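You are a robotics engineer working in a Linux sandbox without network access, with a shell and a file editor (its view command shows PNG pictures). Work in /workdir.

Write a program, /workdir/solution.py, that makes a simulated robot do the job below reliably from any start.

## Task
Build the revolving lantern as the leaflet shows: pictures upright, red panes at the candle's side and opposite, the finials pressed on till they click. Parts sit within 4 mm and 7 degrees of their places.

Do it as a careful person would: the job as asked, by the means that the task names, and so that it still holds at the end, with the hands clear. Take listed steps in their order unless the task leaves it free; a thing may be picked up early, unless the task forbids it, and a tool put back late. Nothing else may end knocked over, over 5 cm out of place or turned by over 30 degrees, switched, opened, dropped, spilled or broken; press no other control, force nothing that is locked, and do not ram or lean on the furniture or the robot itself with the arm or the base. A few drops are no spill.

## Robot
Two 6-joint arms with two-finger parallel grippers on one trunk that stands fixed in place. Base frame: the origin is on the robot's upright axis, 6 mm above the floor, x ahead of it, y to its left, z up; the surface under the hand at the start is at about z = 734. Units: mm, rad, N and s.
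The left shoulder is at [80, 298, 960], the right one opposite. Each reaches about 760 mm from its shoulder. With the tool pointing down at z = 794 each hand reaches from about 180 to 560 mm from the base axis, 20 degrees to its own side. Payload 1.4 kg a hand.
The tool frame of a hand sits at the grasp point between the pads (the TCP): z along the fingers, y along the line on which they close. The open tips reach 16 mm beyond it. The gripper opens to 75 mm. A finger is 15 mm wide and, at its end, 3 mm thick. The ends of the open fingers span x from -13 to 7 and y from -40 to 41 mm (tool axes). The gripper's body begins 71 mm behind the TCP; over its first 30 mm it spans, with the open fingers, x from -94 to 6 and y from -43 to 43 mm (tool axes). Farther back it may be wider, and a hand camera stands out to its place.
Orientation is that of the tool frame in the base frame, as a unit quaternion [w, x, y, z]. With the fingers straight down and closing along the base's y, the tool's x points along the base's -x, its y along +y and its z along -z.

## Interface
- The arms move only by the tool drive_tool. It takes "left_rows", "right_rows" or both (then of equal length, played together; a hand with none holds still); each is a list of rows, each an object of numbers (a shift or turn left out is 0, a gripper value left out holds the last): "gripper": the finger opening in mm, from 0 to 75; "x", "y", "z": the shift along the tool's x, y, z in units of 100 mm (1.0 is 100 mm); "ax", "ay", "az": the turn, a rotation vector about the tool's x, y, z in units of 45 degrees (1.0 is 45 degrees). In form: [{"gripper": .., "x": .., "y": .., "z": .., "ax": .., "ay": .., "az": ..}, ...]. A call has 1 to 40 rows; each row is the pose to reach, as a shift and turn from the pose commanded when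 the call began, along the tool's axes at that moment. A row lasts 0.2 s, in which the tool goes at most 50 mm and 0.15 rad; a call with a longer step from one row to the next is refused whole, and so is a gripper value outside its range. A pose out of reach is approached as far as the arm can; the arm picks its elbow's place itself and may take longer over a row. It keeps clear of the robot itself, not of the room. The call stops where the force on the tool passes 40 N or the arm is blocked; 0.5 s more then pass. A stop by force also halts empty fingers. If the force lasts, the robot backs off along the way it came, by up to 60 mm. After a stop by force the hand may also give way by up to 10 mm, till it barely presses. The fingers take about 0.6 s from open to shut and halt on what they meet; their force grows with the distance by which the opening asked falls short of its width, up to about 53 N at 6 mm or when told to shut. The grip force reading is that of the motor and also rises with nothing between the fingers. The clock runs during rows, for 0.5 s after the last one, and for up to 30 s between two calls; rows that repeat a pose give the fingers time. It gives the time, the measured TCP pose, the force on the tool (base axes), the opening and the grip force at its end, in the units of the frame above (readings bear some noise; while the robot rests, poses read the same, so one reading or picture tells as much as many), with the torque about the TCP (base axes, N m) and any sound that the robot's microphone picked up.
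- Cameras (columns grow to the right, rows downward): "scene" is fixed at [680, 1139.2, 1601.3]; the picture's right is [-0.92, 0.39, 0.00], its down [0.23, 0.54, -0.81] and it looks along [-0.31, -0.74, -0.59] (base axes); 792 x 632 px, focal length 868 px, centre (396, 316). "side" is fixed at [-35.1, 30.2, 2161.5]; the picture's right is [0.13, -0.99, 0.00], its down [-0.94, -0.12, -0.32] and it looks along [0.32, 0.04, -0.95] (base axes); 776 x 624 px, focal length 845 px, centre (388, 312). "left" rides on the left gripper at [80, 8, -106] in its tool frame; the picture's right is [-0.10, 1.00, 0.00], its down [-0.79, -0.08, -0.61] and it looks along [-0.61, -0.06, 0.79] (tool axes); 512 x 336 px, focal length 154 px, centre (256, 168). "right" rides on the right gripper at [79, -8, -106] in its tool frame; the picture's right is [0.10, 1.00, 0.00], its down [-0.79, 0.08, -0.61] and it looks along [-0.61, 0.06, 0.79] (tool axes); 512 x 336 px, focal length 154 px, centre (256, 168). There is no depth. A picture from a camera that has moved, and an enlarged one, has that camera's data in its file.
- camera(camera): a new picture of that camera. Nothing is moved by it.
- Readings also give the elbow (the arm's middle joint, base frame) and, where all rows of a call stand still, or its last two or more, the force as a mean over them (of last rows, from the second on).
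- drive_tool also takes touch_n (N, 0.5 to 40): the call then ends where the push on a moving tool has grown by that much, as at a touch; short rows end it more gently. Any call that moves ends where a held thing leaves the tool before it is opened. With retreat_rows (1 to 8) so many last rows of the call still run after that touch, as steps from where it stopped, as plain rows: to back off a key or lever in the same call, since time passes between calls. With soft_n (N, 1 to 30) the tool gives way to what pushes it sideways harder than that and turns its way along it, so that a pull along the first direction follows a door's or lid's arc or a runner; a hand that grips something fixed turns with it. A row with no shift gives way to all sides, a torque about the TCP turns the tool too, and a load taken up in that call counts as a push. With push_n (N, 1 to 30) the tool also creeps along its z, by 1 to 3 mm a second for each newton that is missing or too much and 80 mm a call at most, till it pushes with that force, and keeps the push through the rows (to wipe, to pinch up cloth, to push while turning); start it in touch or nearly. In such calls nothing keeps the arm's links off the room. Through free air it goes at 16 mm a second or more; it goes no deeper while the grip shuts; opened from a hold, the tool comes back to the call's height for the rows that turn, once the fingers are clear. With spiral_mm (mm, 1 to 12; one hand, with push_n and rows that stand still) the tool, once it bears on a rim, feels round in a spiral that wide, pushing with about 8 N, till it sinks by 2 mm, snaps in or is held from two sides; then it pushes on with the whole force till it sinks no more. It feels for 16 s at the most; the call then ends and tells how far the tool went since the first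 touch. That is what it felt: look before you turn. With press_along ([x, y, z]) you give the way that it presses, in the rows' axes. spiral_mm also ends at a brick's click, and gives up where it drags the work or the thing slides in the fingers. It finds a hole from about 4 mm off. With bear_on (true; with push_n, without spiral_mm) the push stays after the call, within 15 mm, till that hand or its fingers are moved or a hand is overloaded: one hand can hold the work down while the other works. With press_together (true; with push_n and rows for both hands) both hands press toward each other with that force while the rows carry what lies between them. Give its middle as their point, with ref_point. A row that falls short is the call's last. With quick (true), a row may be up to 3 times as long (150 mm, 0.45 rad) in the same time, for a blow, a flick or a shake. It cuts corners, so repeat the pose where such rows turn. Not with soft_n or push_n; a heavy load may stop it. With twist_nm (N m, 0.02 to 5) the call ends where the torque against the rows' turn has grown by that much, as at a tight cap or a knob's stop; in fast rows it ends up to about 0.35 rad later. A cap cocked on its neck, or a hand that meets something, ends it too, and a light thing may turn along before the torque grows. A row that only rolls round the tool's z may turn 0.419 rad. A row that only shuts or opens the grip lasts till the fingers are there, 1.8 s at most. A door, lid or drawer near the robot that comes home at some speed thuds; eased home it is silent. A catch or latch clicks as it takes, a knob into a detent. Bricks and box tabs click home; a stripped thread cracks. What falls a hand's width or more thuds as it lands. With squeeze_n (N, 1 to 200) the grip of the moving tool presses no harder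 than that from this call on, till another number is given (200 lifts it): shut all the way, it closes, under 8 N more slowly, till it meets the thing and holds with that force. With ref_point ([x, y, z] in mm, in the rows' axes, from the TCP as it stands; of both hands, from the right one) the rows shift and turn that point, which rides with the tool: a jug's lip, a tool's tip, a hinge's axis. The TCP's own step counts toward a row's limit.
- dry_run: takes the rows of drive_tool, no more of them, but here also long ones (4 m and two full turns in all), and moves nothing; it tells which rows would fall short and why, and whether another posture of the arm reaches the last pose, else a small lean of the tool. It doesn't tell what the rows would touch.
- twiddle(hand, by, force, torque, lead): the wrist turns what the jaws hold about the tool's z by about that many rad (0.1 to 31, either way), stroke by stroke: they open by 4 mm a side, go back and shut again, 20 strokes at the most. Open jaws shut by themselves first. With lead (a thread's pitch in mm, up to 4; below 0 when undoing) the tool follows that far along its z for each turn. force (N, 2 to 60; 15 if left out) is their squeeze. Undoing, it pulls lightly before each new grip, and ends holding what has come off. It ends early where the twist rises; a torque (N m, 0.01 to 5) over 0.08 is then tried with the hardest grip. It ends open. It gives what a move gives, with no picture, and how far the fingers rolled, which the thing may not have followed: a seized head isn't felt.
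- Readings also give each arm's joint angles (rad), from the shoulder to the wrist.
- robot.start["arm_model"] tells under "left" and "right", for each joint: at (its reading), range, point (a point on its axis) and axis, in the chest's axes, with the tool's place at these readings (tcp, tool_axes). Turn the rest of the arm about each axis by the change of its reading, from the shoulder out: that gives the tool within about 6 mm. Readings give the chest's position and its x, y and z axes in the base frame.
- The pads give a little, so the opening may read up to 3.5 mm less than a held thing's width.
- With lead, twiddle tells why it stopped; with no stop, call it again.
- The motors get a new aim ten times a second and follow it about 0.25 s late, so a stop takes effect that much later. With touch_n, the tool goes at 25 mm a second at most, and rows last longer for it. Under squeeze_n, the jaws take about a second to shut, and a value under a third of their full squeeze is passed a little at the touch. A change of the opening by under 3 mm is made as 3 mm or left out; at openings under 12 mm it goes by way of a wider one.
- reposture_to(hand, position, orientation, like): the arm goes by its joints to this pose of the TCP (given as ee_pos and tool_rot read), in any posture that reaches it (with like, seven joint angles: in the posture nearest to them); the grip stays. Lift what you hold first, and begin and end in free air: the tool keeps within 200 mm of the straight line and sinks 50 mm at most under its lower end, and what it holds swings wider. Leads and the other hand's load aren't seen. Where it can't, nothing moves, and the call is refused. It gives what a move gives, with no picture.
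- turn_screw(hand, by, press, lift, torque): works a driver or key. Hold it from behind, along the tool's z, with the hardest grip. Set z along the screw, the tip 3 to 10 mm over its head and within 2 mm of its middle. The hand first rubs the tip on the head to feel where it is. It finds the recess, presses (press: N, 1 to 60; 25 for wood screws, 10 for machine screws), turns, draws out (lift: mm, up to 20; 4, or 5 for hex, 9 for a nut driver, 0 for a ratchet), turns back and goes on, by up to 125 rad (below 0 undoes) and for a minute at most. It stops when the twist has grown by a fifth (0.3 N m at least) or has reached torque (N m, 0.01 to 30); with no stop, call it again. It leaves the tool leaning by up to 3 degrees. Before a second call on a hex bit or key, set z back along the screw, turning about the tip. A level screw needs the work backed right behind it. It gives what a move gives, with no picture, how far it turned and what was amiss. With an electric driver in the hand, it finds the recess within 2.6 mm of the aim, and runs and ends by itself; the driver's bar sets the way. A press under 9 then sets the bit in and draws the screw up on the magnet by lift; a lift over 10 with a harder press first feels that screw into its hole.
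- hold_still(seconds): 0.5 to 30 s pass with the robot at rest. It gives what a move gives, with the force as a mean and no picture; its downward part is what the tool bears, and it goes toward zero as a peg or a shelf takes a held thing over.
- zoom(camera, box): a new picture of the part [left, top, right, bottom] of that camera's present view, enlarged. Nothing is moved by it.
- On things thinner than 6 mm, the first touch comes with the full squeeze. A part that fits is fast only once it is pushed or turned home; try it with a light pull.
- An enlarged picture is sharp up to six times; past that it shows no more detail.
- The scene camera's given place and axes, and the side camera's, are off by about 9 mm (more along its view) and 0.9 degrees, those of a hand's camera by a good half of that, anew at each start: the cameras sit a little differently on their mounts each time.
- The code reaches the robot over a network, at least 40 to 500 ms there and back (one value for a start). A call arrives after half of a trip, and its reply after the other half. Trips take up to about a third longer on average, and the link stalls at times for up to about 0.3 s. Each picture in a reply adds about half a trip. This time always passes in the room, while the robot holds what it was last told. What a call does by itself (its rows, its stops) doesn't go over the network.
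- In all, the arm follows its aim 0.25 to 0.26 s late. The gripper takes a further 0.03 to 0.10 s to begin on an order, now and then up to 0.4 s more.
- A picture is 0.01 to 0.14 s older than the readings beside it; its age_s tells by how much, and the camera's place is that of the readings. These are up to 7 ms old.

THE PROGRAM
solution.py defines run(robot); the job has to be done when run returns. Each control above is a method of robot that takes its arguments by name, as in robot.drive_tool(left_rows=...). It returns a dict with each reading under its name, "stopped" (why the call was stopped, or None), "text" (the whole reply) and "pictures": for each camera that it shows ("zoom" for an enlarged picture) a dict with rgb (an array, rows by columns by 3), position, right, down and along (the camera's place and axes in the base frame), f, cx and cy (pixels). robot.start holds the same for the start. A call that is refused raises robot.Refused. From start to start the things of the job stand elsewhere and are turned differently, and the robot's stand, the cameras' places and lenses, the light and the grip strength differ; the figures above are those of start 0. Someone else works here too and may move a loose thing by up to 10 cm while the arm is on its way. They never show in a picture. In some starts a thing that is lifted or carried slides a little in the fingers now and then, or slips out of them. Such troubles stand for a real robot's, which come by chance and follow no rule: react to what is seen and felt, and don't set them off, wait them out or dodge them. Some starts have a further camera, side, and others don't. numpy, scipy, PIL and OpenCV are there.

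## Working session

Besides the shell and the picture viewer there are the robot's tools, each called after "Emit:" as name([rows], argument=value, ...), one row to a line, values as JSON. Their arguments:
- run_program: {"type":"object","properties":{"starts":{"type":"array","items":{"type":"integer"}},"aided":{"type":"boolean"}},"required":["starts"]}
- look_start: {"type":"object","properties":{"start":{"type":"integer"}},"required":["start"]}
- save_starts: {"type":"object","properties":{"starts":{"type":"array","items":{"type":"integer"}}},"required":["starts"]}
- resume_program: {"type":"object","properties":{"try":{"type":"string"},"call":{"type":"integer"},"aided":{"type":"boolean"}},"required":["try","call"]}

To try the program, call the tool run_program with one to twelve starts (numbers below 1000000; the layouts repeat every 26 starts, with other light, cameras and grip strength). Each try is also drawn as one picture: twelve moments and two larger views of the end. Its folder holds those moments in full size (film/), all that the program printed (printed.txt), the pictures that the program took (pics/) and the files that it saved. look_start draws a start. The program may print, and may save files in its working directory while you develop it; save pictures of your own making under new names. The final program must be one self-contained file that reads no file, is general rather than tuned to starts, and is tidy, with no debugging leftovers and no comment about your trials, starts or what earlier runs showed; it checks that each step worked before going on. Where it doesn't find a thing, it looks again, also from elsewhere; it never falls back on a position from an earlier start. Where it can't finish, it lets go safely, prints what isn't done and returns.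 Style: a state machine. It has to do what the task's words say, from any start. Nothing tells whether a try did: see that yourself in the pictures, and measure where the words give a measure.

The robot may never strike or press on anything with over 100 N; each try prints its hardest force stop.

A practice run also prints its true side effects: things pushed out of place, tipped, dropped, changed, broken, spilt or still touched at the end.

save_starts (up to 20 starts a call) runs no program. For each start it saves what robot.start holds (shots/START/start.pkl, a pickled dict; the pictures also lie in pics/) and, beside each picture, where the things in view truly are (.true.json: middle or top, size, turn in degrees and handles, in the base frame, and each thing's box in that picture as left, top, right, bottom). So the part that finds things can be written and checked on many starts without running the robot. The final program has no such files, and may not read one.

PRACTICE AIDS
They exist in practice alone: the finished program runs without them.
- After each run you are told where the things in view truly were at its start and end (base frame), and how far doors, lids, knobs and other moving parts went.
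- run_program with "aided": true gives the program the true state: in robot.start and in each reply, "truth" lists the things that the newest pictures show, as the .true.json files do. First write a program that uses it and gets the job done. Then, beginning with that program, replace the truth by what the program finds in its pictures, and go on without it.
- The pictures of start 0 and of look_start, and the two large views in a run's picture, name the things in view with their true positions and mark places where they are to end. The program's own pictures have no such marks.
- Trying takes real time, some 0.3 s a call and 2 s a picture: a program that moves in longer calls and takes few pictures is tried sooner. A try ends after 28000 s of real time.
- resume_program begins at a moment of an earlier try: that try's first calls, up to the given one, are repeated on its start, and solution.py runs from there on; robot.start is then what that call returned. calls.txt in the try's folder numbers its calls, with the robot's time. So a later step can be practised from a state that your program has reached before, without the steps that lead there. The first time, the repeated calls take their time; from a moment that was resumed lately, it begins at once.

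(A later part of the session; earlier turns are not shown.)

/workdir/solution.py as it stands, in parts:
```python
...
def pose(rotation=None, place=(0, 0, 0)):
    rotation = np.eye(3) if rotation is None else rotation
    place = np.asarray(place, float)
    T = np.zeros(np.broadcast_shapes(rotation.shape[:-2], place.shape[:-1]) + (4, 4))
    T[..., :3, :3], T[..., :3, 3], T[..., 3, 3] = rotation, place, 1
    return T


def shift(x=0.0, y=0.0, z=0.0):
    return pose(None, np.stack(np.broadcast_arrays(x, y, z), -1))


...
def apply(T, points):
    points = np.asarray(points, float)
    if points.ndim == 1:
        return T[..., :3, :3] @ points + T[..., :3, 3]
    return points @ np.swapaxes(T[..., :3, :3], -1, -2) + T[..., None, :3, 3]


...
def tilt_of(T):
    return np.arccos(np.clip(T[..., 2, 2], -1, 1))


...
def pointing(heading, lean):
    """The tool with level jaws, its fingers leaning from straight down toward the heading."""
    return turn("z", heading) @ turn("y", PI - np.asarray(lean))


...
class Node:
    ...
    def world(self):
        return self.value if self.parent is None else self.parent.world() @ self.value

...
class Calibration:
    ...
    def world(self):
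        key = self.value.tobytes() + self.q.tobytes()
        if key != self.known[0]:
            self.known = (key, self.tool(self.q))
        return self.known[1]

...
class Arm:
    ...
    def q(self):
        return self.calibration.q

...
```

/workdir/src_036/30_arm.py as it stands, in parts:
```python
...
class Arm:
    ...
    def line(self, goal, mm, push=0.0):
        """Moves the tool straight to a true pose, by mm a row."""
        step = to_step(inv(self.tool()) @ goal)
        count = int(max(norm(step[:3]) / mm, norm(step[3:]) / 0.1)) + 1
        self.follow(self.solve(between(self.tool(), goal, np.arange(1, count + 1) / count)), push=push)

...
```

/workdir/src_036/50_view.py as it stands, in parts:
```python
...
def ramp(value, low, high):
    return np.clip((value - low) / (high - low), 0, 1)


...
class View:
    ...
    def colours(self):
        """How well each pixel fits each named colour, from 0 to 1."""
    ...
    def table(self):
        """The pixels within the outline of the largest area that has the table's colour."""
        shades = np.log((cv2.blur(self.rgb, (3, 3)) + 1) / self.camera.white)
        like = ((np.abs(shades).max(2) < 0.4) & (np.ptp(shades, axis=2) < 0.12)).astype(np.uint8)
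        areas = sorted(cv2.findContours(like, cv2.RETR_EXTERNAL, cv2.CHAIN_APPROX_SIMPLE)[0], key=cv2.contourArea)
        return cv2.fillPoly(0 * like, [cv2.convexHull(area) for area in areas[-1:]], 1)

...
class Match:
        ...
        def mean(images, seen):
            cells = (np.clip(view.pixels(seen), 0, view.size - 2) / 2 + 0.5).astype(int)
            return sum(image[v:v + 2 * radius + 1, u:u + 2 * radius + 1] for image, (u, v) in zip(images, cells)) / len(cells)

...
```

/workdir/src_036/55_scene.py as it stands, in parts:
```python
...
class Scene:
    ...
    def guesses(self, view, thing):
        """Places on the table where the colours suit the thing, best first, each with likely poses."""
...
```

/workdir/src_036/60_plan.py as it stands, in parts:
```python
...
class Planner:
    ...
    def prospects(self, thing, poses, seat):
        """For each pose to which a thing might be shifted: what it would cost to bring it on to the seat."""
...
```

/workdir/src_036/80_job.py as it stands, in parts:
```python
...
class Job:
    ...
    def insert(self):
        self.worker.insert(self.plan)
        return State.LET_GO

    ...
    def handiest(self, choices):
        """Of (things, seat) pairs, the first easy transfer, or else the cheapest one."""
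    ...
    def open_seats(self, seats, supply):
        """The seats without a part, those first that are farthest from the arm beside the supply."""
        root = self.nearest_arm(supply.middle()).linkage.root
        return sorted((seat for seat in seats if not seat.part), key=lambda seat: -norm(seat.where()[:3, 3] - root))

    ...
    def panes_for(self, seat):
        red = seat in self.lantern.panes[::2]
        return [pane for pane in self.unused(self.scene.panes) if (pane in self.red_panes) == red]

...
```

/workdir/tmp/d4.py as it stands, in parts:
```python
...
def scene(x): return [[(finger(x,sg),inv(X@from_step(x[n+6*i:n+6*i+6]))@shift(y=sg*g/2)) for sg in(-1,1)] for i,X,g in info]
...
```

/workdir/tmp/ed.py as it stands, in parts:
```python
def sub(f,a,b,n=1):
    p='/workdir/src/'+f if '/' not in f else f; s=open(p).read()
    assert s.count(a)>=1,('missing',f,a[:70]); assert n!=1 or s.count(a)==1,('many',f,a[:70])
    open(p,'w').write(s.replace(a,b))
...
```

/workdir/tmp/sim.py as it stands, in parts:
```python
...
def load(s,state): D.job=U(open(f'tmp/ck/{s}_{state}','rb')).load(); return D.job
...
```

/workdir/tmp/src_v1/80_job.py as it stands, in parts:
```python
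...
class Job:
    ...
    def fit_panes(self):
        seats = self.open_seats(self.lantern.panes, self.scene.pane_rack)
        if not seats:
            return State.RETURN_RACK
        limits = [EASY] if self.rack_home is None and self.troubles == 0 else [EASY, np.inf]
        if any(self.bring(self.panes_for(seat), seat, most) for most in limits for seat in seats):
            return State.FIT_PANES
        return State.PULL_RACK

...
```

View /workdir/tmp/a.png

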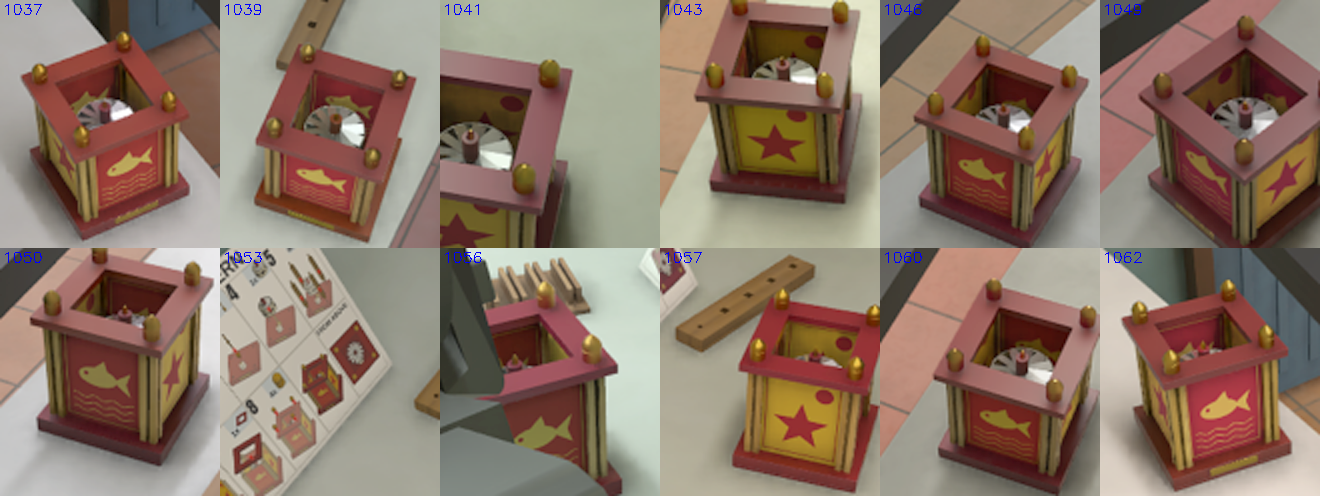

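```bash
cd /workdir && awk 'length>124{print FILENAME":"FNR": "$0}' src/[1-8]*.py
```

```text
src/45_parts.py:128:     for box in (0, 0, 155, 430, 770, 843), (0, 0, 32, 32, 843, 1500), (60, 298, 50, 50, 843, 982), (60, -298, 50, 50, 843, 982):
src/50_view.py:209:             return sum(image[v:v + 2 * radius + 1, u:u + 2 * radius + 1] for image, (u, v) in zip(images, cells)) / len(cells)
src/50_view.py:216:             score += sum(mean(itertools.repeat(colours[name]), apply(X, p)) for name, p in probes) * 0.3 / max(1, len(probes))
src/55_scene.py:341:             yield [shift(*rows[rows[:, 0] > 0.95 * rows[0, 0], 1:3].mean(0)) @ thing.rests[int(rows[0, 3])] for rows in best]
src/55_scene.py:347:         guesses = [self.table.world() @ poses for poses in itertools.islice(self.guesses(view, thing), 3 + 2 * thing.fallen)]
src/60_plan.py:8:     return pose(None, np.array(places)[index]) @ pointing(heading, lean), 3 * (lean - np.radians(best_lean)) ** 2 + 0.3 * (index > 0)
src/60_plan.py:263:         cost = 4 * ramp(inside, 0.35, 0) ** 2 + 2 * ramp(q[..., 2], 1.0, 0.2) ** 2 + 0.5 * q[..., 4] ** 2 + 0.1 * q[..., 5] ** 2
src/80_job.py:209:         """Looks for lost things where they were handled, with the fixed cameras, and with the hands' from place to place."""
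src/80_job.py:345:         here = thing.rests[np.argmax(thing.rests[:, 2, 2] * here[2, 2] + np.sin(tilt_of(thing.rests)) * np.sin(tilt_of(here)))]
src/80_job.py:510:         plan = self.handiest((self.panes_for(seat), seat) for seat in self.open_seats(self.lantern.panes, self.scene.pane_rack))
src/80_job.py:578:                     costs += np.minimum(self.planner.prospects(pane, scene.table.world() @ goals @ pane.value, seat), 20) / 2
```

```bash
cd /workdir && python3 - <<'E'
import sys; sys.path.insert(0,'tmp')
from ed import *
sub('45_parts.py','''    for box in (0, 0, 155, 430, 770, 843), (0, 0, 32, 32, 843, 1500), (60, 298, 50, 50, 843, 982), (60, -298, 50, 50, 843, 982):''',
'''    for box in ((0, 0, 155, 430, 770, 843), (0, 0, 32, 32, 843, 1500),
                (60, 298, 50, 50, 843, 982), (60, -298, 50, 50, 843, 982)):''')
sub('50_view.py','''            return sum(image[v:v + 2 * radius + 1, u:u + 2 * radius + 1] for image, (u, v) in zip(images, cells)) / len(cells)''',
'''            return sum(image[v:v + 2 * radius + 1, u:u + 2 * radius + 1]
                       for image, (u, v) in zip(images, cells)) / len(cells)''')
sub('50_view.py','''            score += sum(mean(itertools.repeat(colours[name]), apply(X, p)) for name, p in probes) * 0.3 / max(1, len(probes))''',
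'''            score += sum(mean(itertools.repeat(colours[name]), apply(X, p))
                         for name, p in probes) * 0.3 / max(1, len(probes))''')
sub('55_scene.py','''            yield [shift(*rows[rows[:, 0] > 0.95 * rows[0, 0], 1:3].mean(0)) @ thing.rests[int(rows[0, 3])] for rows in best]''',
'''            yield [shift(*rows[rows[:, 0] > 0.95 * rows[0, 0], 1:3].mean(0)) @ thing.rests[int(rows[0, 3])]
                   for rows in best]''')
sub('55_scene.py','''        guesses = [self.table.world() @ poses for poses in itertools.islice(self.guesses(view, thing), 3 + 2 * thing.fallen)]''',
'''        guesses = [self.table.world() @ poses
                   for poses in itertools.islice(self.guesses(view, thing), 3 + 2 * thing.fallen)]''')
sub('60_plan.py','''    return pose(None, np.array(places)[index]) @ pointing(heading, lean), 3 * (lean - np.radians(best_lean)) ** 2 + 0.3 * (index > 0)''',
'''    costs = 3 * (lean - np.radians(best_lean)) ** 2 + 0.3 * (index > 0)
    return pose(None, np.array(places)[index]) @ pointing(heading, lean), costs''')
sub('60_plan.py','''        cost = 4 * ramp(inside, 0.35, 0) ** 2 + 2 * ramp(q[..., 2], 1.0, 0.2) ** 2 + 0.5 * q[..., 4] ** 2 + 0.1 * q[..., 5] ** 2
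        cost += 6 * ramp''','''        cost = 4 * ramp(inside, 0.35, 0) ** 2 + 2 * ramp(q[..., 2], 1.0, 0.2) ** 2
        cost += 0.5 * q[..., 4] ** 2 + 0.1 * q[..., 5] ** 2 + 6 * ramp''')
sub('80_job.py','''Looks for lost things where they were handled, with the fixed cameras, and with the hands' from place to place.''',
'''Looks for lost things where they were handled, then with the fixed cameras, then all over with the hands'.''')
sub('80_job.py','''        here = thing.rests[np.argmax(thing.rests[:, 2, 2] * here[2, 2] + np.sin(tilt_of(thing.rests)) * np.sin(tilt_of(here)))]''',
'''        here = thing.rests[np.argmin(np.abs(tilt_of(thing.rests) - tilt_of(here)))]''')
sub('80_job.py','''        plan = self.handiest((self.panes_for(seat), seat) for seat in self.open_seats(self.lantern.panes, self.scene.pane_rack))''',
'''        seats = self.open_seats(self.lantern.panes, self.scene.pane_rack)
        plan = self.handiest((self.panes_for(seat), seat) for seat in seats)''')
sub('80_job.py','''                    costs += np.minimum(self.planner.prospects(pane, scene.table.world() @ goals @ pane.value, seat), 20) / 2''',
'''                    onward = self.planner.prospects(pane, scene.table.world() @ goals @ pane.value, seat)
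                    costs += np.minimum(onward, 20) / 2''')
E
./build.py final; python3 tmp/unused.py; rm -rf src_037; cp -r src src_037; tail -5 solution.py
```

```text
2764 lines
[]
longest [(123, 2710), (124, 709), (124, 1417), (124, 1657), (124, 1755), (124, 2065), (124, 2494), (124, 2554)]
        return State.DONE


def run(robot):
    Job(robot).run()
```

Emit:
run_program(starts=[1066,1068,1070,1071,1073,1074,1077,1078,1080,1081,1084,1085])

```text
start 1066: the program ran to its end; ended at 1401 s after 685 calls; force stops 0; side effects: none; picture: runs/037_start1066/film.png
truly, at the start (base frame, mm): lantern base middle [494.0, 278.0, 756.0], turned 75.0 degrees; lantern post middle [537.0, -36.0, 835.0], turned -87.0 degrees; lantern post middle [540.0, -91.0, 835.0], turned -87.0 degrees; lantern post middle [543.0, -146.0, 835.0], turned -87.0 degrees; lantern post middle [545.0, -200.0, 835.0], turned -87.0 degrees; lantern pane middle [427.0, 462.0, 815.0], turned -93.0 degrees; lantern pane middle [463.0, 460.0, 815.0], turned -93.0 degrees; lantern pane middle [503.0, 458.0, 815.0], turned -93.0 degrees; lantern pane middle [539.0, 456.0, 815.0], turned -93.0 degrees; battery candle middle [407.0, -93.0, 769.0], turned 6.0 degrees; spindle middle [534.0, 19.0, 823.0], turned -87.0 degrees; vane wheel middle [336.0, 159.0, 779.0], turned -112.0 degrees; top frame middle [312.0, 474.0, 751.0], turned -5.0 degrees; finial middle [290.0, 78.0, 756.0], turned 153.0 degrees; finial middle [443.0, 62.0, 756.0], turned -85.0 degrees; finial middle [249.0, -133.0, 756.0], turned 54.0 degrees
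truly, at the end (base frame, mm): lantern base middle [328.0, 28.0, 756.0], turned -90.0 degrees; lantern post middle [272.0, -28.0, 833.0], turned -89.0 degrees; lantern post middle [384.0, -28.0, 833.0], turned -90.0 degrees; lantern post middle [273.0, 85.0, 833.0], turned 0.0 degrees; lantern post middle [385.0, 84.0, 833.0], turned 0.0 degrees; lantern pane middle [385.0, 28.0, 827.0], turned 89.0 degrees; lantern pane middle [329.0, -28.0, 827.0], turned -180.0 degrees; lantern pane middle [272.0, 29.0, 827.0], turned 90.0 degrees; lantern pane middle [329.0, 85.0, 827.0], turned 180.0 degrees; battery candle middle [299.0, 29.0, 774.0], turned 21.0 degrees; spindle middle [329.0, 28.0, 821.0], turned -103.0 degrees; vane wheel middle [328.0, 28.0, 847.0], turned -81.0 degrees; top frame middle [328.0, 28.0, 896.0], turned -90.0 degrees; finial middle [384.0, -28.0, 915.0], turned -52.0 degrees; finial middle [385.0, 84.0, 915.0], turned 50.0 degrees; finial middle [272.0, -28.0, 915.0], turned -172.0 degrees

start 1068: the program ran to its end; ended at 1192 s after 713 calls; force stops 0; side effects: none; picture: runs/037_start1068/film.png
truly, at the start (base frame, mm): lantern base middle [358.0, 146.0, 753.0], turned -75.0 degrees; lantern post middle [551.0, -5.0, 831.0], turned -76.0 degrees; lantern post middle [564.0, -58.0, 831.0], turned -76.0 degrees; lantern post middle [578.0, -112.0, 831.0], turned -76.0 degrees; lantern post middle [591.0, -165.0, 831.0], turned -76.0 degrees; lantern pane middle [432.0, 412.0, 812.0], turned -83.0 degrees; lantern pane middle [468.0, 416.0, 812.0], turned -83.0 degrees; lantern pane middle [507.0, 421.0, 812.0], turned -83.0 degrees; lantern pane middle [543.0, 425.0, 812.0], turned -83.0 degrees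; battery candle middle [371.0, -137.0, 766.0], turned -134.0 degrees; spindle middle [538.0, 48.0, 819.0], turned -76.0 degrees; vane wheel middle [461.0, -226.0, 776.0], turned -83.0 degrees; top frame middle [326.0, 338.0, 748.0], turned -177.0 degrees; finial middle [248.0, 15.0, 752.0], turned 72.0 degrees; finial middle [331.0, 7.0, 752.0], turned 107.0 degrees; finial middle [328.0, -93.0, 752.0], turned -5.0 degrees
truly, at the end (base frame, mm): lantern base middle [367.0, 25.0, 753.0], turned -90.0 degrees; lantern post middle [311.0, -31.0, 829.0], turned -1.0 degrees; lantern post middle [423.0, -31.0, 829.0], turned -89.0 degrees; lantern post middle [424.0, 81.0, 829.0], turned -1.0 degrees; lantern post middle [311.0, 82.0, 829.0], turned 0.0 degrees; lantern pane middle [422.0, 24.0, 824.0], turned 89.0 degrees; lantern pane middle [367.0, -31.0, 824.0], turned 180.0 degrees; lantern pane middle [311.0, 26.0, 824.0], turned 90.0 degrees; lantern pane middle [368.0, 82.0, 824.0], turned 179.0 degrees; battery candle middle [337.0, 26.0, 771.0], turned -132.0 degrees; spindle middle [367.0, 25.0, 817.0], turned -90.0 degrees; vane wheel middle [368.0, 26.0, 844.0], turned -99.0 degrees; top frame middle [367.0, 26.0, 893.0], turned 90.0 degrees; finial middle [311.0, -31.0, 911.0], turned 96.0 degrees; finial middle [423.0, -31.0, 911.0], turned -92.0 degrees; finial middle [424.0, 81.0, 911.0], turned 58.0 degrees

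start 1070: the program ran to its end; ended at 1295 s after 707 calls; force stops 0; side effects: none; picture: runs/037_start1070/film.png
truly, at the start (base frame, mm): lantern base middle [458.0, -2.0, 745.0], turned -71.0 degrees; lantern post middle [571.0, -227.0, 823.0], turned -84.0 degrees; lantern post middle [576.0, -282.0, 823.0], turned -84.0 degrees; lantern post middle [582.0, -337.0, 823.0], turned -84.0 degrees; lantern post middle [588.0, -392.0, 823.0], turned -84.0 degrees; lantern pane middle [517.0, 314.0, 804.0], turned -97.0 degrees; lantern pane middle [552.0, 310.0, 804.0], turned -97.0 degrees; lantern pane middle [592.0, 305.0, 804.0], turned -97.0 degrees; lantern pane middle [628.0, 301.0, 804.0], turned -97.0 degrees; battery candle middle [434.0, -287.0, 758.0], turned 155.0 degrees; spindle middle [565.0, -173.0, 811.0], turned -84.0 degrees; vane wheel middle [416.0, -197.0, 768.0], turned -117.0 degrees; top frame middle [370.0, 256.0, 740.0], turned -113.0 degrees; finial middle [330.0, -249.0, 744.0], turned 33.0 degrees; finial middle [320.0, -156.0, 744.0], turned -139.0 degrees; finial middle [323.0, -309.0, 744.0], turned -178.0 degrees
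truly, at the end (base frame, mm): lantern base middle [364.0, 5.0, 745.0], turned -91.0 degrees; lantern post middle [419.0, -52.0, 821.0], turned -91.0 degrees; lantern post middle [308.0, -50.0, 821.0], turned -91.0 degrees; lantern post middle [420.0, 60.0, 821.0], turned -91.0 degrees; lantern post middle [308.0, 61.0, 821.0], turned -1.0 degrees; lantern pane middle [419.0, 4.0, 816.0], turned 90.0 degrees; lantern pane middle [364.0, -51.0, 816.0], turned 179.0 degrees; lantern pane middle [308.0, 6.0, 816.0], turned 89.0 degrees; lantern pane middle [365.0, 61.0, 816.0], turned 179.0 degrees; battery candle middle [334.0, 5.0, 763.0], turned -146.0 degrees; spindle middle [364.0, 5.0, 809.0], turned -45.0 degrees; vane wheel middle [364.0, 5.0, 836.0], turned -58.0 degrees; top frame middle [364.0, 5.0, 885.0], turned 180.0 degrees; finial middle [419.0, -52.0, 903.0], turned -69.0 degrees; finial middle [308.0, -50.0, 903.0], turned -82.0 degrees; finial middle [420.0, 60.0, 903.0], turned -72.0 degrees

start 1071: the program ran to its end; ended at 1124 s after 727 calls; force stops 0; side effects: none; picture: runs/037_start1071/film.png
truly, at the start (base frame, mm): lantern base middle [386.0, 50.0, 754.0], turned 154.0 degrees; lantern post middle [519.0, -170.0, 833.0], turned -115.0 degrees; lantern post middle [496.0, -220.0, 833.0], turned -115.0 degrees; lantern post middle [473.0, -270.0, 833.0], turned -115.0 degrees; lantern post middle [451.0, -320.0, 833.0], turned -115.0 degrees; lantern pane middle [605.0, 350.0, 813.0], turned -74.0 degrees; lantern pane middle [639.0, 360.0, 813.0], turned -74.0 degrees; lantern pane middle [678.0, 371.0, 813.0], turned -74.0 degrees; lantern pane middle [712.0, 381.0, 813.0], turned -74.0 degrees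; battery candle middle [363.0, -151.0, 767.0], turned 23.0 degrees; spindle middle [542.0, -120.0, 821.0], turned -115.0 degrees; vane wheel middle [246.0, -318.0, 777.0], turned 171.0 degrees; top frame middle [444.0, 344.0, 749.0], turned 141.0 degrees; finial middle [419.0, -97.0, 754.0], turned 35.0 degrees; finial middle [270.0, -64.0, 754.0], turned -13.0 degrees; finial middle [318.0, -85.0, 754.0], turned -170.0 degrees
truly, at the end (base frame, mm): lantern base middle [378.0, 31.0, 754.0], turned 180.0 degrees; lantern post middle [322.0, -26.0, 831.0], turned -91.0 degrees; lantern post middle [322.0, 86.0, 831.0], turned -90.0 degrees; lantern post middle [434.0, -26.0, 831.0], turned -89.0 degrees; lantern post middle [434.0, 87.0, 831.0], turned -91.0 degrees; lantern pane middle [378.0, -25.0, 825.0], turned 0.0 degrees; lantern pane middle [435.0, 30.0, 825.0], turned -90.0 degrees; lantern pane middle [378.0, 86.0, 825.0], turned 0.0 degrees; lantern pane middle [323.0, 30.0, 825.0], turned -90.0 degrees; battery candle middle [379.0, 61.0, 772.0], turned 54.0 degrees; spindle middle [378.0, 31.0, 819.0], turned -119.0 degrees; vane wheel middle [378.0, 31.0, 845.0], turned -116.0 degrees; top frame middle [378.0, 30.0, 894.0], turned 90.0 degrees; finial middle [434.0, -26.0, 913.0], turned -75.0 degrees; finial middle [322.0, 86.0, 913.0], turned -64.0 degrees; finial middle [434.0, 87.0, 913.0], turned 48.0 degrees
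PICK: the finial is not where it was

start 1073: the program ran to its end; ended at 1267 s after 774 calls; force stops 0; side effects: none; picture: runs/037_start1073/film.png
truly, at the start (base frame, mm): lantern base middle [539.0, 237.0, 746.0], turned 38.0 degrees; lantern post middle [620.0, 49.0, 825.0], turned -77.0 degrees; lantern post middle [633.0, -4.0, 825.0], turned -77.0 degrees; lantern post middle [645.0, -58.0, 825.0], turned -77.0 degrees; lantern post middle [658.0, -111.0, 825.0], turned -77.0 degrees; lantern pane middle [418.0, 443.0, 805.0], turned -74.0 degrees; lantern pane middle [453.0, 453.0, 805.0], turned -74.0 degrees; lantern pane middle [491.0, 464.0, 805.0], turned -74.0 degrees; lantern pane middle [525.0, 474.0, 805.0], turned -74.0 degrees; battery candle middle [572.0, -271.0, 759.0], turned -166.0 degrees; spindle middle [607.0, 103.0, 813.0], turned -77.0 degrees; vane wheel middle [341.0, 137.0, 769.0], turned 124.0 degrees; top frame middle [330.0, 296.0, 741.0], turned -166.0 degrees; finial middle [344.0, 33.0, 746.0], turned -47.0 degrees; finial middle [454.0, -95.0, 746.0], turned -127.0 degrees; finial middle [514.0, -203.0, 746.0], turned 119.0 degrees
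truly, at the end (base frame, mm): lantern base middle [399.0, 20.0, 746.0], turned -90.0 degrees; lantern post middle [343.0, 76.0, 823.0], turned -90.0 degrees; lantern post middle [344.0, -36.0, 823.0], turned 0.0 degrees; lantern post middle [455.0, -37.0, 823.0], turned -91.0 degrees; lantern post middle [456.0, 76.0, 823.0], turned -90.0 degrees; lantern pane middle [456.0, 20.0, 817.0], turned 90.0 degrees; lantern pane middle [400.0, -36.0, 817.0], turned 179.0 degrees; lantern pane middle [343.0, 21.0, 817.0], turned 90.0 degrees; lantern pane middle [400.0, 76.0, 817.0], turned 180.0 degrees; battery candle middle [370.0, 21.0, 764.0], turned -122.0 degrees; spindle middle [400.0, 20.0, 811.0], turned -90.0 degrees; vane wheel middle [400.0, 20.0, 837.0], turned 65.0 degrees; top frame middle [399.0, 20.0, 886.0], turned 90.0 degrees; finial middle [455.0, 75.0, 905.0], turned 51.0 degrees; finial middle [455.0, -37.0, 905.0], turned -158.0 degrees; finial middle [344.0, -35.0, 905.0], turned -54.0 degrees

start 1074: the program ran to its end; ended at 1051 s after 675 calls; force stops 0; side effects: none; picture: runs/037_start1074/film.png
truly, at the start (base frame, mm): lantern base middle [313.0, 327.0, 760.0], turned 100.0 degrees; lantern post middle [544.0, 81.0, 838.0], turned -60.0 degrees; lantern post middle [571.0, 33.0, 838.0], turned -60.0 degrees; lantern post middle [598.0, -14.0, 838.0], turned -60.0 degrees; lantern post middle [626.0, -62.0, 838.0], turned -60.0 degrees; lantern pane middle [370.0, 539.0, 819.0], turned -68.0 degrees; lantern pane middle [403.0, 553.0, 819.0], turned -68.0 degrees; lantern pane middle [440.0, 568.0, 819.0], turned -68.0 degrees; lantern pane middle [473.0, 581.0, 819.0], turned -68.0 degrees; battery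 candle middle [439.0, -124.0, 773.0], turned -155.0 degrees; spindle middle [517.0, 129.0, 826.0], turned -60.0 degrees; vane wheel middle [482.0, 288.0, 783.0], turned 132.0 degrees; top frame middle [231.0, 511.0, 755.0], turned -66.0 degrees; finial middle [412.0, 129.0, 759.0], turned -167.0 degrees; finial middle [445.0, 86.0, 759.0], turned 24.0 degrees; finial middle [442.0, 2.0, 759.0], turned -132.0 degrees
truly, at the end (base frame, mm): lantern base middle [319.0, 3.0, 760.0], turned 180.0 degrees; lantern post middle [375.0, -53.0, 836.0], turned 0.0 degrees; lantern post middle [263.0, -53.0, 836.0], turned -90.0 degrees; lantern post middle [375.0, 59.0, 836.0], turned -90.0 degrees; lantern post middle [263.0, 59.0, 836.0], turned -90.0 degrees; lantern pane middle [320.0, -53.0, 831.0], turned -180.0 degrees; lantern pane middle [375.0, 2.0, 831.0], turned 90.0 degrees; lantern pane middle [320.0, 59.0, 831.0], turned -180.0 degrees; lantern pane middle [264.0, 3.0, 831.0], turned 90.0 degrees; battery candle middle [319.0, 33.0, 778.0], turned -125.0 degrees; spindle middle [319.0, 3.0, 824.0], turned -75.0 degrees; vane wheel middle [320.0, 3.0, 851.0], turned 133.0 degrees; top frame middle [319.0, 3.0, 900.0], turned -90.0 degrees; finial middle [263.0, 59.0, 918.0], turned 92.0 degrees; finial middle [375.0, 59.0, 918.0], turned 97.0 degrees; finial middle [263.0, -53.0, 918.0], turned -157.0 degrees

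start 1077: the program ran to its end; ended at 1248 s after 710 calls; force stops 0; side effects: none; picture: runs/037_start1077/film.png
truly, at the start (base frame, mm): lantern base middle [490.0, 78.0, 750.0], turned -92.0 degrees; lantern post middle [527.0, -121.0, 829.0], turned -90.0 degrees; lantern post middle [527.0, -176.0, 829.0], turned -90.0 degrees; lantern post middle [527.0, -231.0, 829.0], turned -90.0 degrees; lantern post middle [527.0, -286.0, 829.0], turned -90.0 degrees; lantern pane middle [564.0, 336.0, 809.0], turned -108.0 degrees; lantern pane middle [598.0, 324.0, 809.0], turned -108.0 degrees; lantern pane middle [636.0, 312.0, 809.0], turned -108.0 degrees; lantern pane middle [670.0, 301.0, 809.0], turned -108.0 degrees; battery candle middle [321.0, -116.0, 763.0], turned -161.0 degrees; spindle middle [527.0, -66.0, 817.0], turned -90.0 degrees; vane wheel middle [406.0, -70.0, 773.0], turned -177.0 degrees; top frame middle [382.0, 338.0, 745.0], turned -65.0 degrees; finial middle [311.0, 77.0, 750.0], turned -150.0 degrees; finial middle [242.0, 12.0, 750.0], turned -178.0 degrees; finial middle [346.0, -230.0, 750.0], turned -69.0 degrees
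truly, at the end (base frame, mm): lantern base middle [359.0, 3.0, 750.0], turned -91.0 degrees; lantern post middle [303.0, -52.0, 827.0], turned -2.0 degrees; lantern post middle [415.0, -54.0, 827.0], turned -90.0 degrees; lantern post middle [304.0, 60.0, 827.0], turned -1.0 degrees; lantern post middle [416.0, 58.0, 827.0], turned -89.0 degrees; lantern pane middle [415.0, 2.0, 821.0], turned 89.0 degrees; lantern pane middle [358.0, -54.0, 821.0], turned 179.0 degrees; lantern pane middle [304.0, 4.0, 821.0], turned 89.0 degrees; lantern pane middle [360.0, 58.0, 821.0], turned 179.0 degrees; battery candle middle [329.0, 4.0, 768.0], turned -147.0 degrees; spindle middle [359.0, 3.0, 815.0], turned -105.0 degrees; vane wheel middle [359.0, 3.0, 841.0], turned -164.0 degrees; top frame middle [359.0, 3.0, 890.0], turned -91.0 degrees; finial middle [416.0, 58.0, 909.0], turned 96.0 degrees; finial middle [304.0, 60.0, 909.0], turned 83.0 degrees; finial middle [303.0, -52.0, 909.0], turned -166.0 degrees

start 1078: the program ran to its end; ended at 1081 s after 643 calls; force stops 0; side effects: none; picture: runs/037_start1078/film.png
truly, at the start (base frame, mm): lantern base middle [454.0, 57.0, 751.0], turned -56.0 degrees; lantern post middle [546.0, -180.0, 829.0], turned -99.0 degrees; lantern post middle [537.0, -234.0, 829.0], turned -99.0 degrees; lantern post middle [529.0, -289.0, 829.0], turned -99.0 degrees; lantern post middle [520.0, -343.0, 829.0], turned -99.0 degrees; lantern pane middle [558.0, 377.0, 810.0], turned -130.0 degrees; lantern pane middle [585.0, 354.0, 810.0], turned -130.0 degrees; lantern pane middle [615.0, 329.0, 810.0], turned -130.0 degrees; lantern pane middle [643.0, 305.0, 810.0], turned -130.0 degrees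; battery candle middle [410.0, -297.0, 764.0], turned 43.0 degrees; spindle middle [554.0, -126.0, 817.0], turned -99.0 degrees; vane wheel middle [290.0, -383.0, 774.0], turned 172.0 degrees; top frame middle [388.0, 324.0, 746.0], turned 6.0 degrees; finial middle [451.0, -176.0, 750.0], turned -15.0 degrees; finial middle [384.0, -78.0, 750.0], turned 127.0 degrees; finial middle [334.0, -144.0, 750.0], turned 91.0 degrees
truly, at the end (base frame, mm): lantern base middle [358.0, 37.0, 751.0], turned 0.0 degrees; lantern post middle [303.0, -19.0, 827.0], turned 0.0 degrees; lantern post middle [415.0, -19.0, 827.0], turned -89.0 degrees; lantern post middle [414.0, 94.0, 827.0], turned 1.0 degrees; lantern post middle [302.0, 93.0, 827.0], turned 0.0 degrees; lantern pane middle [359.0, -20.0, 822.0], turned -180.0 degrees; lantern pane middle [415.0, 38.0, 822.0], turned 90.0 degrees; lantern pane middle [359.0, 93.0, 822.0], turned -179.0 degrees; lantern pane middle [303.0, 36.0, 822.0], turned 90.0 degrees; battery candle middle [357.0, 7.0, 769.0], turned 102.0 degrees; spindle middle [359.0, 37.0, 815.0], turned -45.0 degrees; vane wheel middle [358.0, 38.0, 842.0], turned -53.0 degrees; top frame middle [358.0, 37.0, 891.0], turned 1.0 degrees; finial middle [303.0, -19.0, 909.0], turned 165.0 degrees; finial middle [415.0, -19.0, 909.0], turned -46.0 degrees; finial middle [302.0, 93.0, 909.0], turned 166.0 degrees
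PICK: the base is not where it was

start 1080: the program ran to its end; ended at 1235 s after 706 calls; force stops 0; side effects: none; picture: runs/037_start1080/film.png
truly, at the start (base frame, mm): lantern base middle [457.0, 95.0, 759.0], turned -91.0 degrees; lantern post middle [552.0, -120.0, 837.0], turned -89.0 degrees; lantern post middle [553.0, -175.0, 837.0], turned -89.0 degrees; lantern post middle [554.0, -230.0, 837.0], turned -89.0 degrees; lantern post middle [555.0, -285.0, 837.0], turned -89.0 degrees; lantern pane middle [473.0, 310.0, 818.0], turned -79.0 degrees; lantern pane middle [508.0, 317.0, 818.0], turned -79.0 degrees; lantern pane middle [547.0, 325.0, 818.0], turned -79.0 degrees; lantern pane middle [582.0, 332.0, 818.0], turned -79.0 degrees; battery candle middle [327.0, -170.0, 772.0], turned -116.0 degrees; spindle middle [550.0, -65.0, 825.0], turned -89.0 degrees; vane wheel middle [340.0, -57.0, 782.0], turned 37.0 degrees; top frame middle [332.0, 291.0, 754.0], turned -90.0 degrees; finial middle [244.0, -80.0, 758.0], turned 6.0 degrees; finial middle [302.0, -227.0, 758.0], turned -96.0 degrees; finial middle [362.0, -245.0, 758.0], turned -22.0 degrees
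truly, at the end (base frame, mm): lantern base middle [353.0, 3.0, 759.0], turned -90.0 degrees; lantern post middle [297.0, -53.0, 835.0], turned -2.0 degrees; lantern post middle [409.0, -53.0, 835.0], turned -90.0 degrees; lantern post middle [409.0, 59.0, 835.0], turned 0.0 degrees; lantern post middle [297.0, 59.0, 835.0], turned 0.0 degrees; lantern pane middle [408.0, 3.0, 830.0], turned -90.0 degrees; lantern pane middle [353.0, -53.0, 830.0], turned 0.0 degrees; lantern pane middle [297.0, 3.0, 830.0], turned -90.0 degrees; lantern pane middle [353.0, 59.0, 830.0], turned 0.0 degrees; battery candle middle [323.0, 2.0, 777.0], turned -101.0 degrees; spindle middle [353.0, 3.0, 823.0], turned -45.0 degrees; vane wheel middle [353.0, 3.0, 850.0], turned 87.0 degrees; top frame middle [353.0, 4.0, 899.0], turned -180.0 degrees; finial middle [409.0, 59.0, 917.0], turned 96.0 degrees; finial middle [297.0, -53.0, 917.0], turned -143.0 degrees; finial middle [409.0, -53.0, 917.0], turned -75.0 degrees

start 1081: the program ran to its end; ended at 1111 s after 747 calls; force stops 0; side effects: none; picture: runs/037_start1081/film.png
truly, at the start (base frame, mm): lantern base middle [473.0, 101.0, 741.0], turned -167.0 degrees; lantern post middle [625.0, -89.0, 819.0], turned -83.0 degrees; lantern post middle [631.0, -144.0, 819.0], turned -83.0 degrees; lantern post middle [638.0, -198.0, 819.0], turned -83.0 degrees; lantern post middle [644.0, -253.0, 819.0], turned -83.0 degrees; lantern pane middle [461.0, 297.0, 800.0], turned -100.0 degrees; lantern pane middle [497.0, 290.0, 800.0], turned -100.0 degrees; lantern pane middle [536.0, 283.0, 800.0], turned -100.0 degrees; lantern pane middle [572.0, 277.0, 800.0], turned -100.0 degrees; battery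 candle middle [496.0, -251.0, 754.0], turned 119.0 degrees; spindle middle [619.0, -34.0, 807.0], turned -83.0 degrees; vane wheel middle [477.0, -141.0, 764.0], turned 47.0 degrees; top frame middle [309.0, 311.0, 736.0], turned 172.0 degrees; finial middle [311.0, 140.0, 740.0], turned 15.0 degrees; finial middle [376.0, -47.0, 740.0], turned 89.0 degrees; finial middle [321.0, -225.0, 740.0], turned 18.0 degrees
truly, at the end (base frame, mm): lantern base middle [362.0, 0.0, 741.0], turned 180.0 degrees; lantern post middle [306.0, -55.0, 817.0], turned -1.0 degrees; lantern post middle [418.0, -56.0, 817.0], turned -91.0 degrees; lantern post middle [306.0, 57.0, 817.0], turned 0.0 degrees; lantern post middle [418.0, 56.0, 817.0], turned 0.0 degrees; lantern pane middle [362.0, -55.0, 812.0], turned 180.0 degrees; lantern pane middle [419.0, 1.0, 812.0], turned 90.0 degrees; lantern pane middle [363.0, 57.0, 812.0], turned 180.0 degrees; lantern pane middle [307.0, 1.0, 812.0], turned 90.0 degrees; spindle middle [362.0, 1.0, 805.0], turned -45.0 degrees; vane wheel middle [362.0, 1.0, 832.0], turned 18.0 degrees; top frame middle [362.0, 1.0, 881.0], turned 179.0 degrees; finial middle [306.0, 57.0, 899.0], turned 53.0 degrees; finial middle [418.0, 56.0, 899.0], turned 51.0 degrees; finial middle [306.0, -55.0, 899.0], turned -81.0 degrees; finial middle [418.0, -56.0, 899.0], turned -147.0 degrees
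CARRY: stopped in row 6 (left hand): the held thing left the tool; the commanded pose is now the measured one

start 1084: the program ran to its end; ended at 1029 s after 709 calls; force stops 0; side effects: none; picture: runs/037_start1084/film.png
truly, at the start (base frame, mm): lantern base middle [352.0, 212.0, 757.0], turned 104.0 degrees; lantern post middle [607.0, -5.0, 836.0], turned -48.0 degrees; lantern post middle [643.0, -46.0, 836.0], turned -48.0 degrees; lantern post middle [680.0, -87.0, 836.0], turned -48.0 degrees; lantern post middle [716.0, -128.0, 836.0], turned -48.0 degrees; lantern pane middle [351.0, 448.0, 816.0], turned -62.0 degrees; lantern pane middle [383.0, 465.0, 816.0], turned -62.0 degrees; lantern pane middle [418.0, 484.0, 816.0], turned -62.0 degrees; lantern pane middle [450.0, 500.0, 816.0], turned -62.0 degrees; battery candle middle [499.0, -76.0, 770.0], turned -103.0 degrees; spindle middle [570.0, 36.0, 824.0], turned -48.0 degrees; vane wheel middle [386.0, 22.0, 780.0], turned 126.0 degrees; top frame middle [541.0, 247.0, 752.0], turned -146.0 degrees; finial middle [450.0, 97.0, 756.0], turned -83.0 degrees; finial middle [430.0, -50.0, 756.0], turned 29.0 degrees; finial middle [458.0, 36.0, 756.0], turned -69.0 degrees
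truly, at the end (base frame, mm): lantern base middle [386.0, 67.0, 757.0], turned 179.0 degrees; lantern post middle [444.0, 122.0, 834.0], turned -1.0 degrees; lantern post middle [331.0, 124.0, 834.0], turned -2.0 degrees; lantern post middle [442.0, 10.0, 834.0], turned -91.0 degrees; lantern post middle [329.0, 12.0, 834.0], turned 0.0 degrees; lantern pane middle [386.0, 11.0, 828.0], turned -1.0 degrees; lantern pane middle [443.0, 67.0, 828.0], turned -91.0 degrees; lantern pane middle [388.0, 123.0, 828.0], turned -1.0 degrees; lantern pane middle [330.0, 69.0, 828.0], turned -91.0 degrees; battery candle middle [386.0, 97.0, 775.0], turned -73.0 degrees; spindle middle [386.0, 67.0, 822.0], turned -45.0 degrees; vane wheel middle [387.0, 67.0, 848.0], turned 111.0 degrees; top frame middle [386.0, 68.0, 897.0], turned 179.0 degrees; finial middle [442.0, 10.0, 916.0], turned -128.0 degrees; finial middle [331.0, 124.0, 916.0], turned 90.0 degrees; finial middle [443.0, 122.0, 916.0], turned 65.0 degrees
PICK: the vane wheel is not where it was

start 1085: the program ran to its end; ended at 1033 s after 679 calls; force stops 0; side effects: none; picture: runs/037_start1085/film.png
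truly, at the start (base frame, mm): lantern base middle [501.0, 114.0, 742.0], turned -24.0 degrees; lantern post middle [504.0, -169.0, 820.0], turned -98.0 degrees; lantern post middle [496.0, -223.0, 820.0], turned -98.0 degrees; lantern post middle [487.0, -277.0, 820.0], turned -98.0 degrees; lantern post middle [479.0, -332.0, 820.0], turned -98.0 degrees; lantern pane middle [624.0, 372.0, 801.0], turned -129.0 degrees; lantern pane middle [652.0, 350.0, 801.0], turned -129.0 degrees; lantern pane middle [683.0, 325.0, 801.0], turned -129.0 degrees; lantern pane middle [711.0, 302.0, 801.0], turned -129.0 degrees; battery candle middle [338.0, -266.0, 755.0], turned -54.0 degrees; spindle middle [512.0, -114.0, 808.0], turned -98.0 degrees; vane wheel middle [334.0, 81.0, 765.0], turned -101.0 degrees; top frame middle [461.0, 386.0, 737.0], turned 119.0 degrees; finial middle [351.0, -53.0, 741.0], turned 177.0 degrees; finial middle [315.0, -119.0, 741.0], turned 152.0 degrees; finial middle [236.0, -118.0, 741.0], turned -97.0 degrees
truly, at the end (base frame, mm): lantern base middle [351.0, 16.0, 742.0], turned -90.0 degrees; lantern post middle [295.0, -41.0, 818.0], turned -90.0 degrees; lantern post middle [295.0, 71.0, 818.0], turned 0.0 degrees; lantern post middle [408.0, -40.0, 818.0], turned -90.0 degrees; lantern post middle [407.0, 72.0, 818.0], turned -89.0 degrees; lantern pane middle [408.0, 15.0, 813.0], turned 90.0 degrees; lantern pane middle [353.0, -41.0, 813.0], turned -180.0 degrees; lantern pane middle [295.0, 16.0, 813.0], turned 90.0 degrees; lantern pane middle [351.0, 71.0, 813.0], turned 180.0 degrees; battery candle middle [322.0, 16.0, 760.0], turned -25.0 degrees; spindle middle [351.0, 16.0, 806.0], turned -40.0 degrees; vane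 wheel middle [352.0, 16.0, 833.0], turned -170.0 degrees; top frame middle [352.0, 16.0, 882.0], turned 90.0 degrees; finial middle [407.0, 72.0, 900.0], turned 98.0 degrees; finial middle [408.0, -40.0, 900.0], turned -166.0 degrees; finial middle [295.0, 71.0, 900.0], turned -165.0 degrees
```

```bash
cd /workdir; ls runs/037_start1081/pics | head -4; cat > tmp/endv2.py <<'E'
import glob,cv2,json,numpy as np
B={1066:(328,28,756,'-x'),1068:(367,25,753,'-x'),1070:(364,5,745,'-x'),1071:(378,31,754,'+y'),1073:(399,20,746,'-x'),1074:(319,3,760,'+y'),1077:(359,3,750,'-x'),1078:(358,37,751,'-y'),1080:(353,3,759,'-x'),1081:(362,0,741,'+y'),1084:(386,67,757,'+y'),1085:(351,16,742,'-x')}
tiles=[]
for s,(x,y,z,side) in B.items():
    d='runs/037_start%d'%s; im=cv2.imread(sorted(glob.glob(d+'/film/*.png'))[-1])
    c=json.load(open(sorted(glob.glob(d+'/pics/*scene.json'))[0])); R=np.array([c['right'],c['down'],c['along']])
    k=min(640/(2*c['cx']),400/(2*c['cy']))
    def px(p): v=R@(np.array(p)-c['position']); return v[:2]/v[2]*c['f']*k+[320,200], c['f']*k/v[2]
    m,sc=px((x,y,z+80)); g=220/(270*sc)
    t=cv2.warpAffine(im,np.array([[g,0,110-g*m[0]],[0,g,124-g*m[1]]]),(220,248),flags=cv2.INTER_CUBIC); t=(255*(t/255.)**0.7).astype(np.uint8)
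    w=np.eye(3)['xy'.index(side[1])]
    a=px(np.array((x,y,z+80))+25*w)[0]-m; o=np.array([185,25])
    cv2.line(t,tuple((o-a*g).astype(int).tolist()),tuple((o+a*g).astype(int).tolist()),(255,0,0),2)
    cv2.putText(t,str(s),(2,14),0,0.5,(255,0,0),1); tiles.append(t)
cv2.imwrite('tmp/a.png',np.vstack([np.hstack(tiles[i:i+6]) for i in (0,6)]))
E
python3 tmp/endv2.py
```

```text
000_left.json
000_left.png
000_right.json
000_right.png
```

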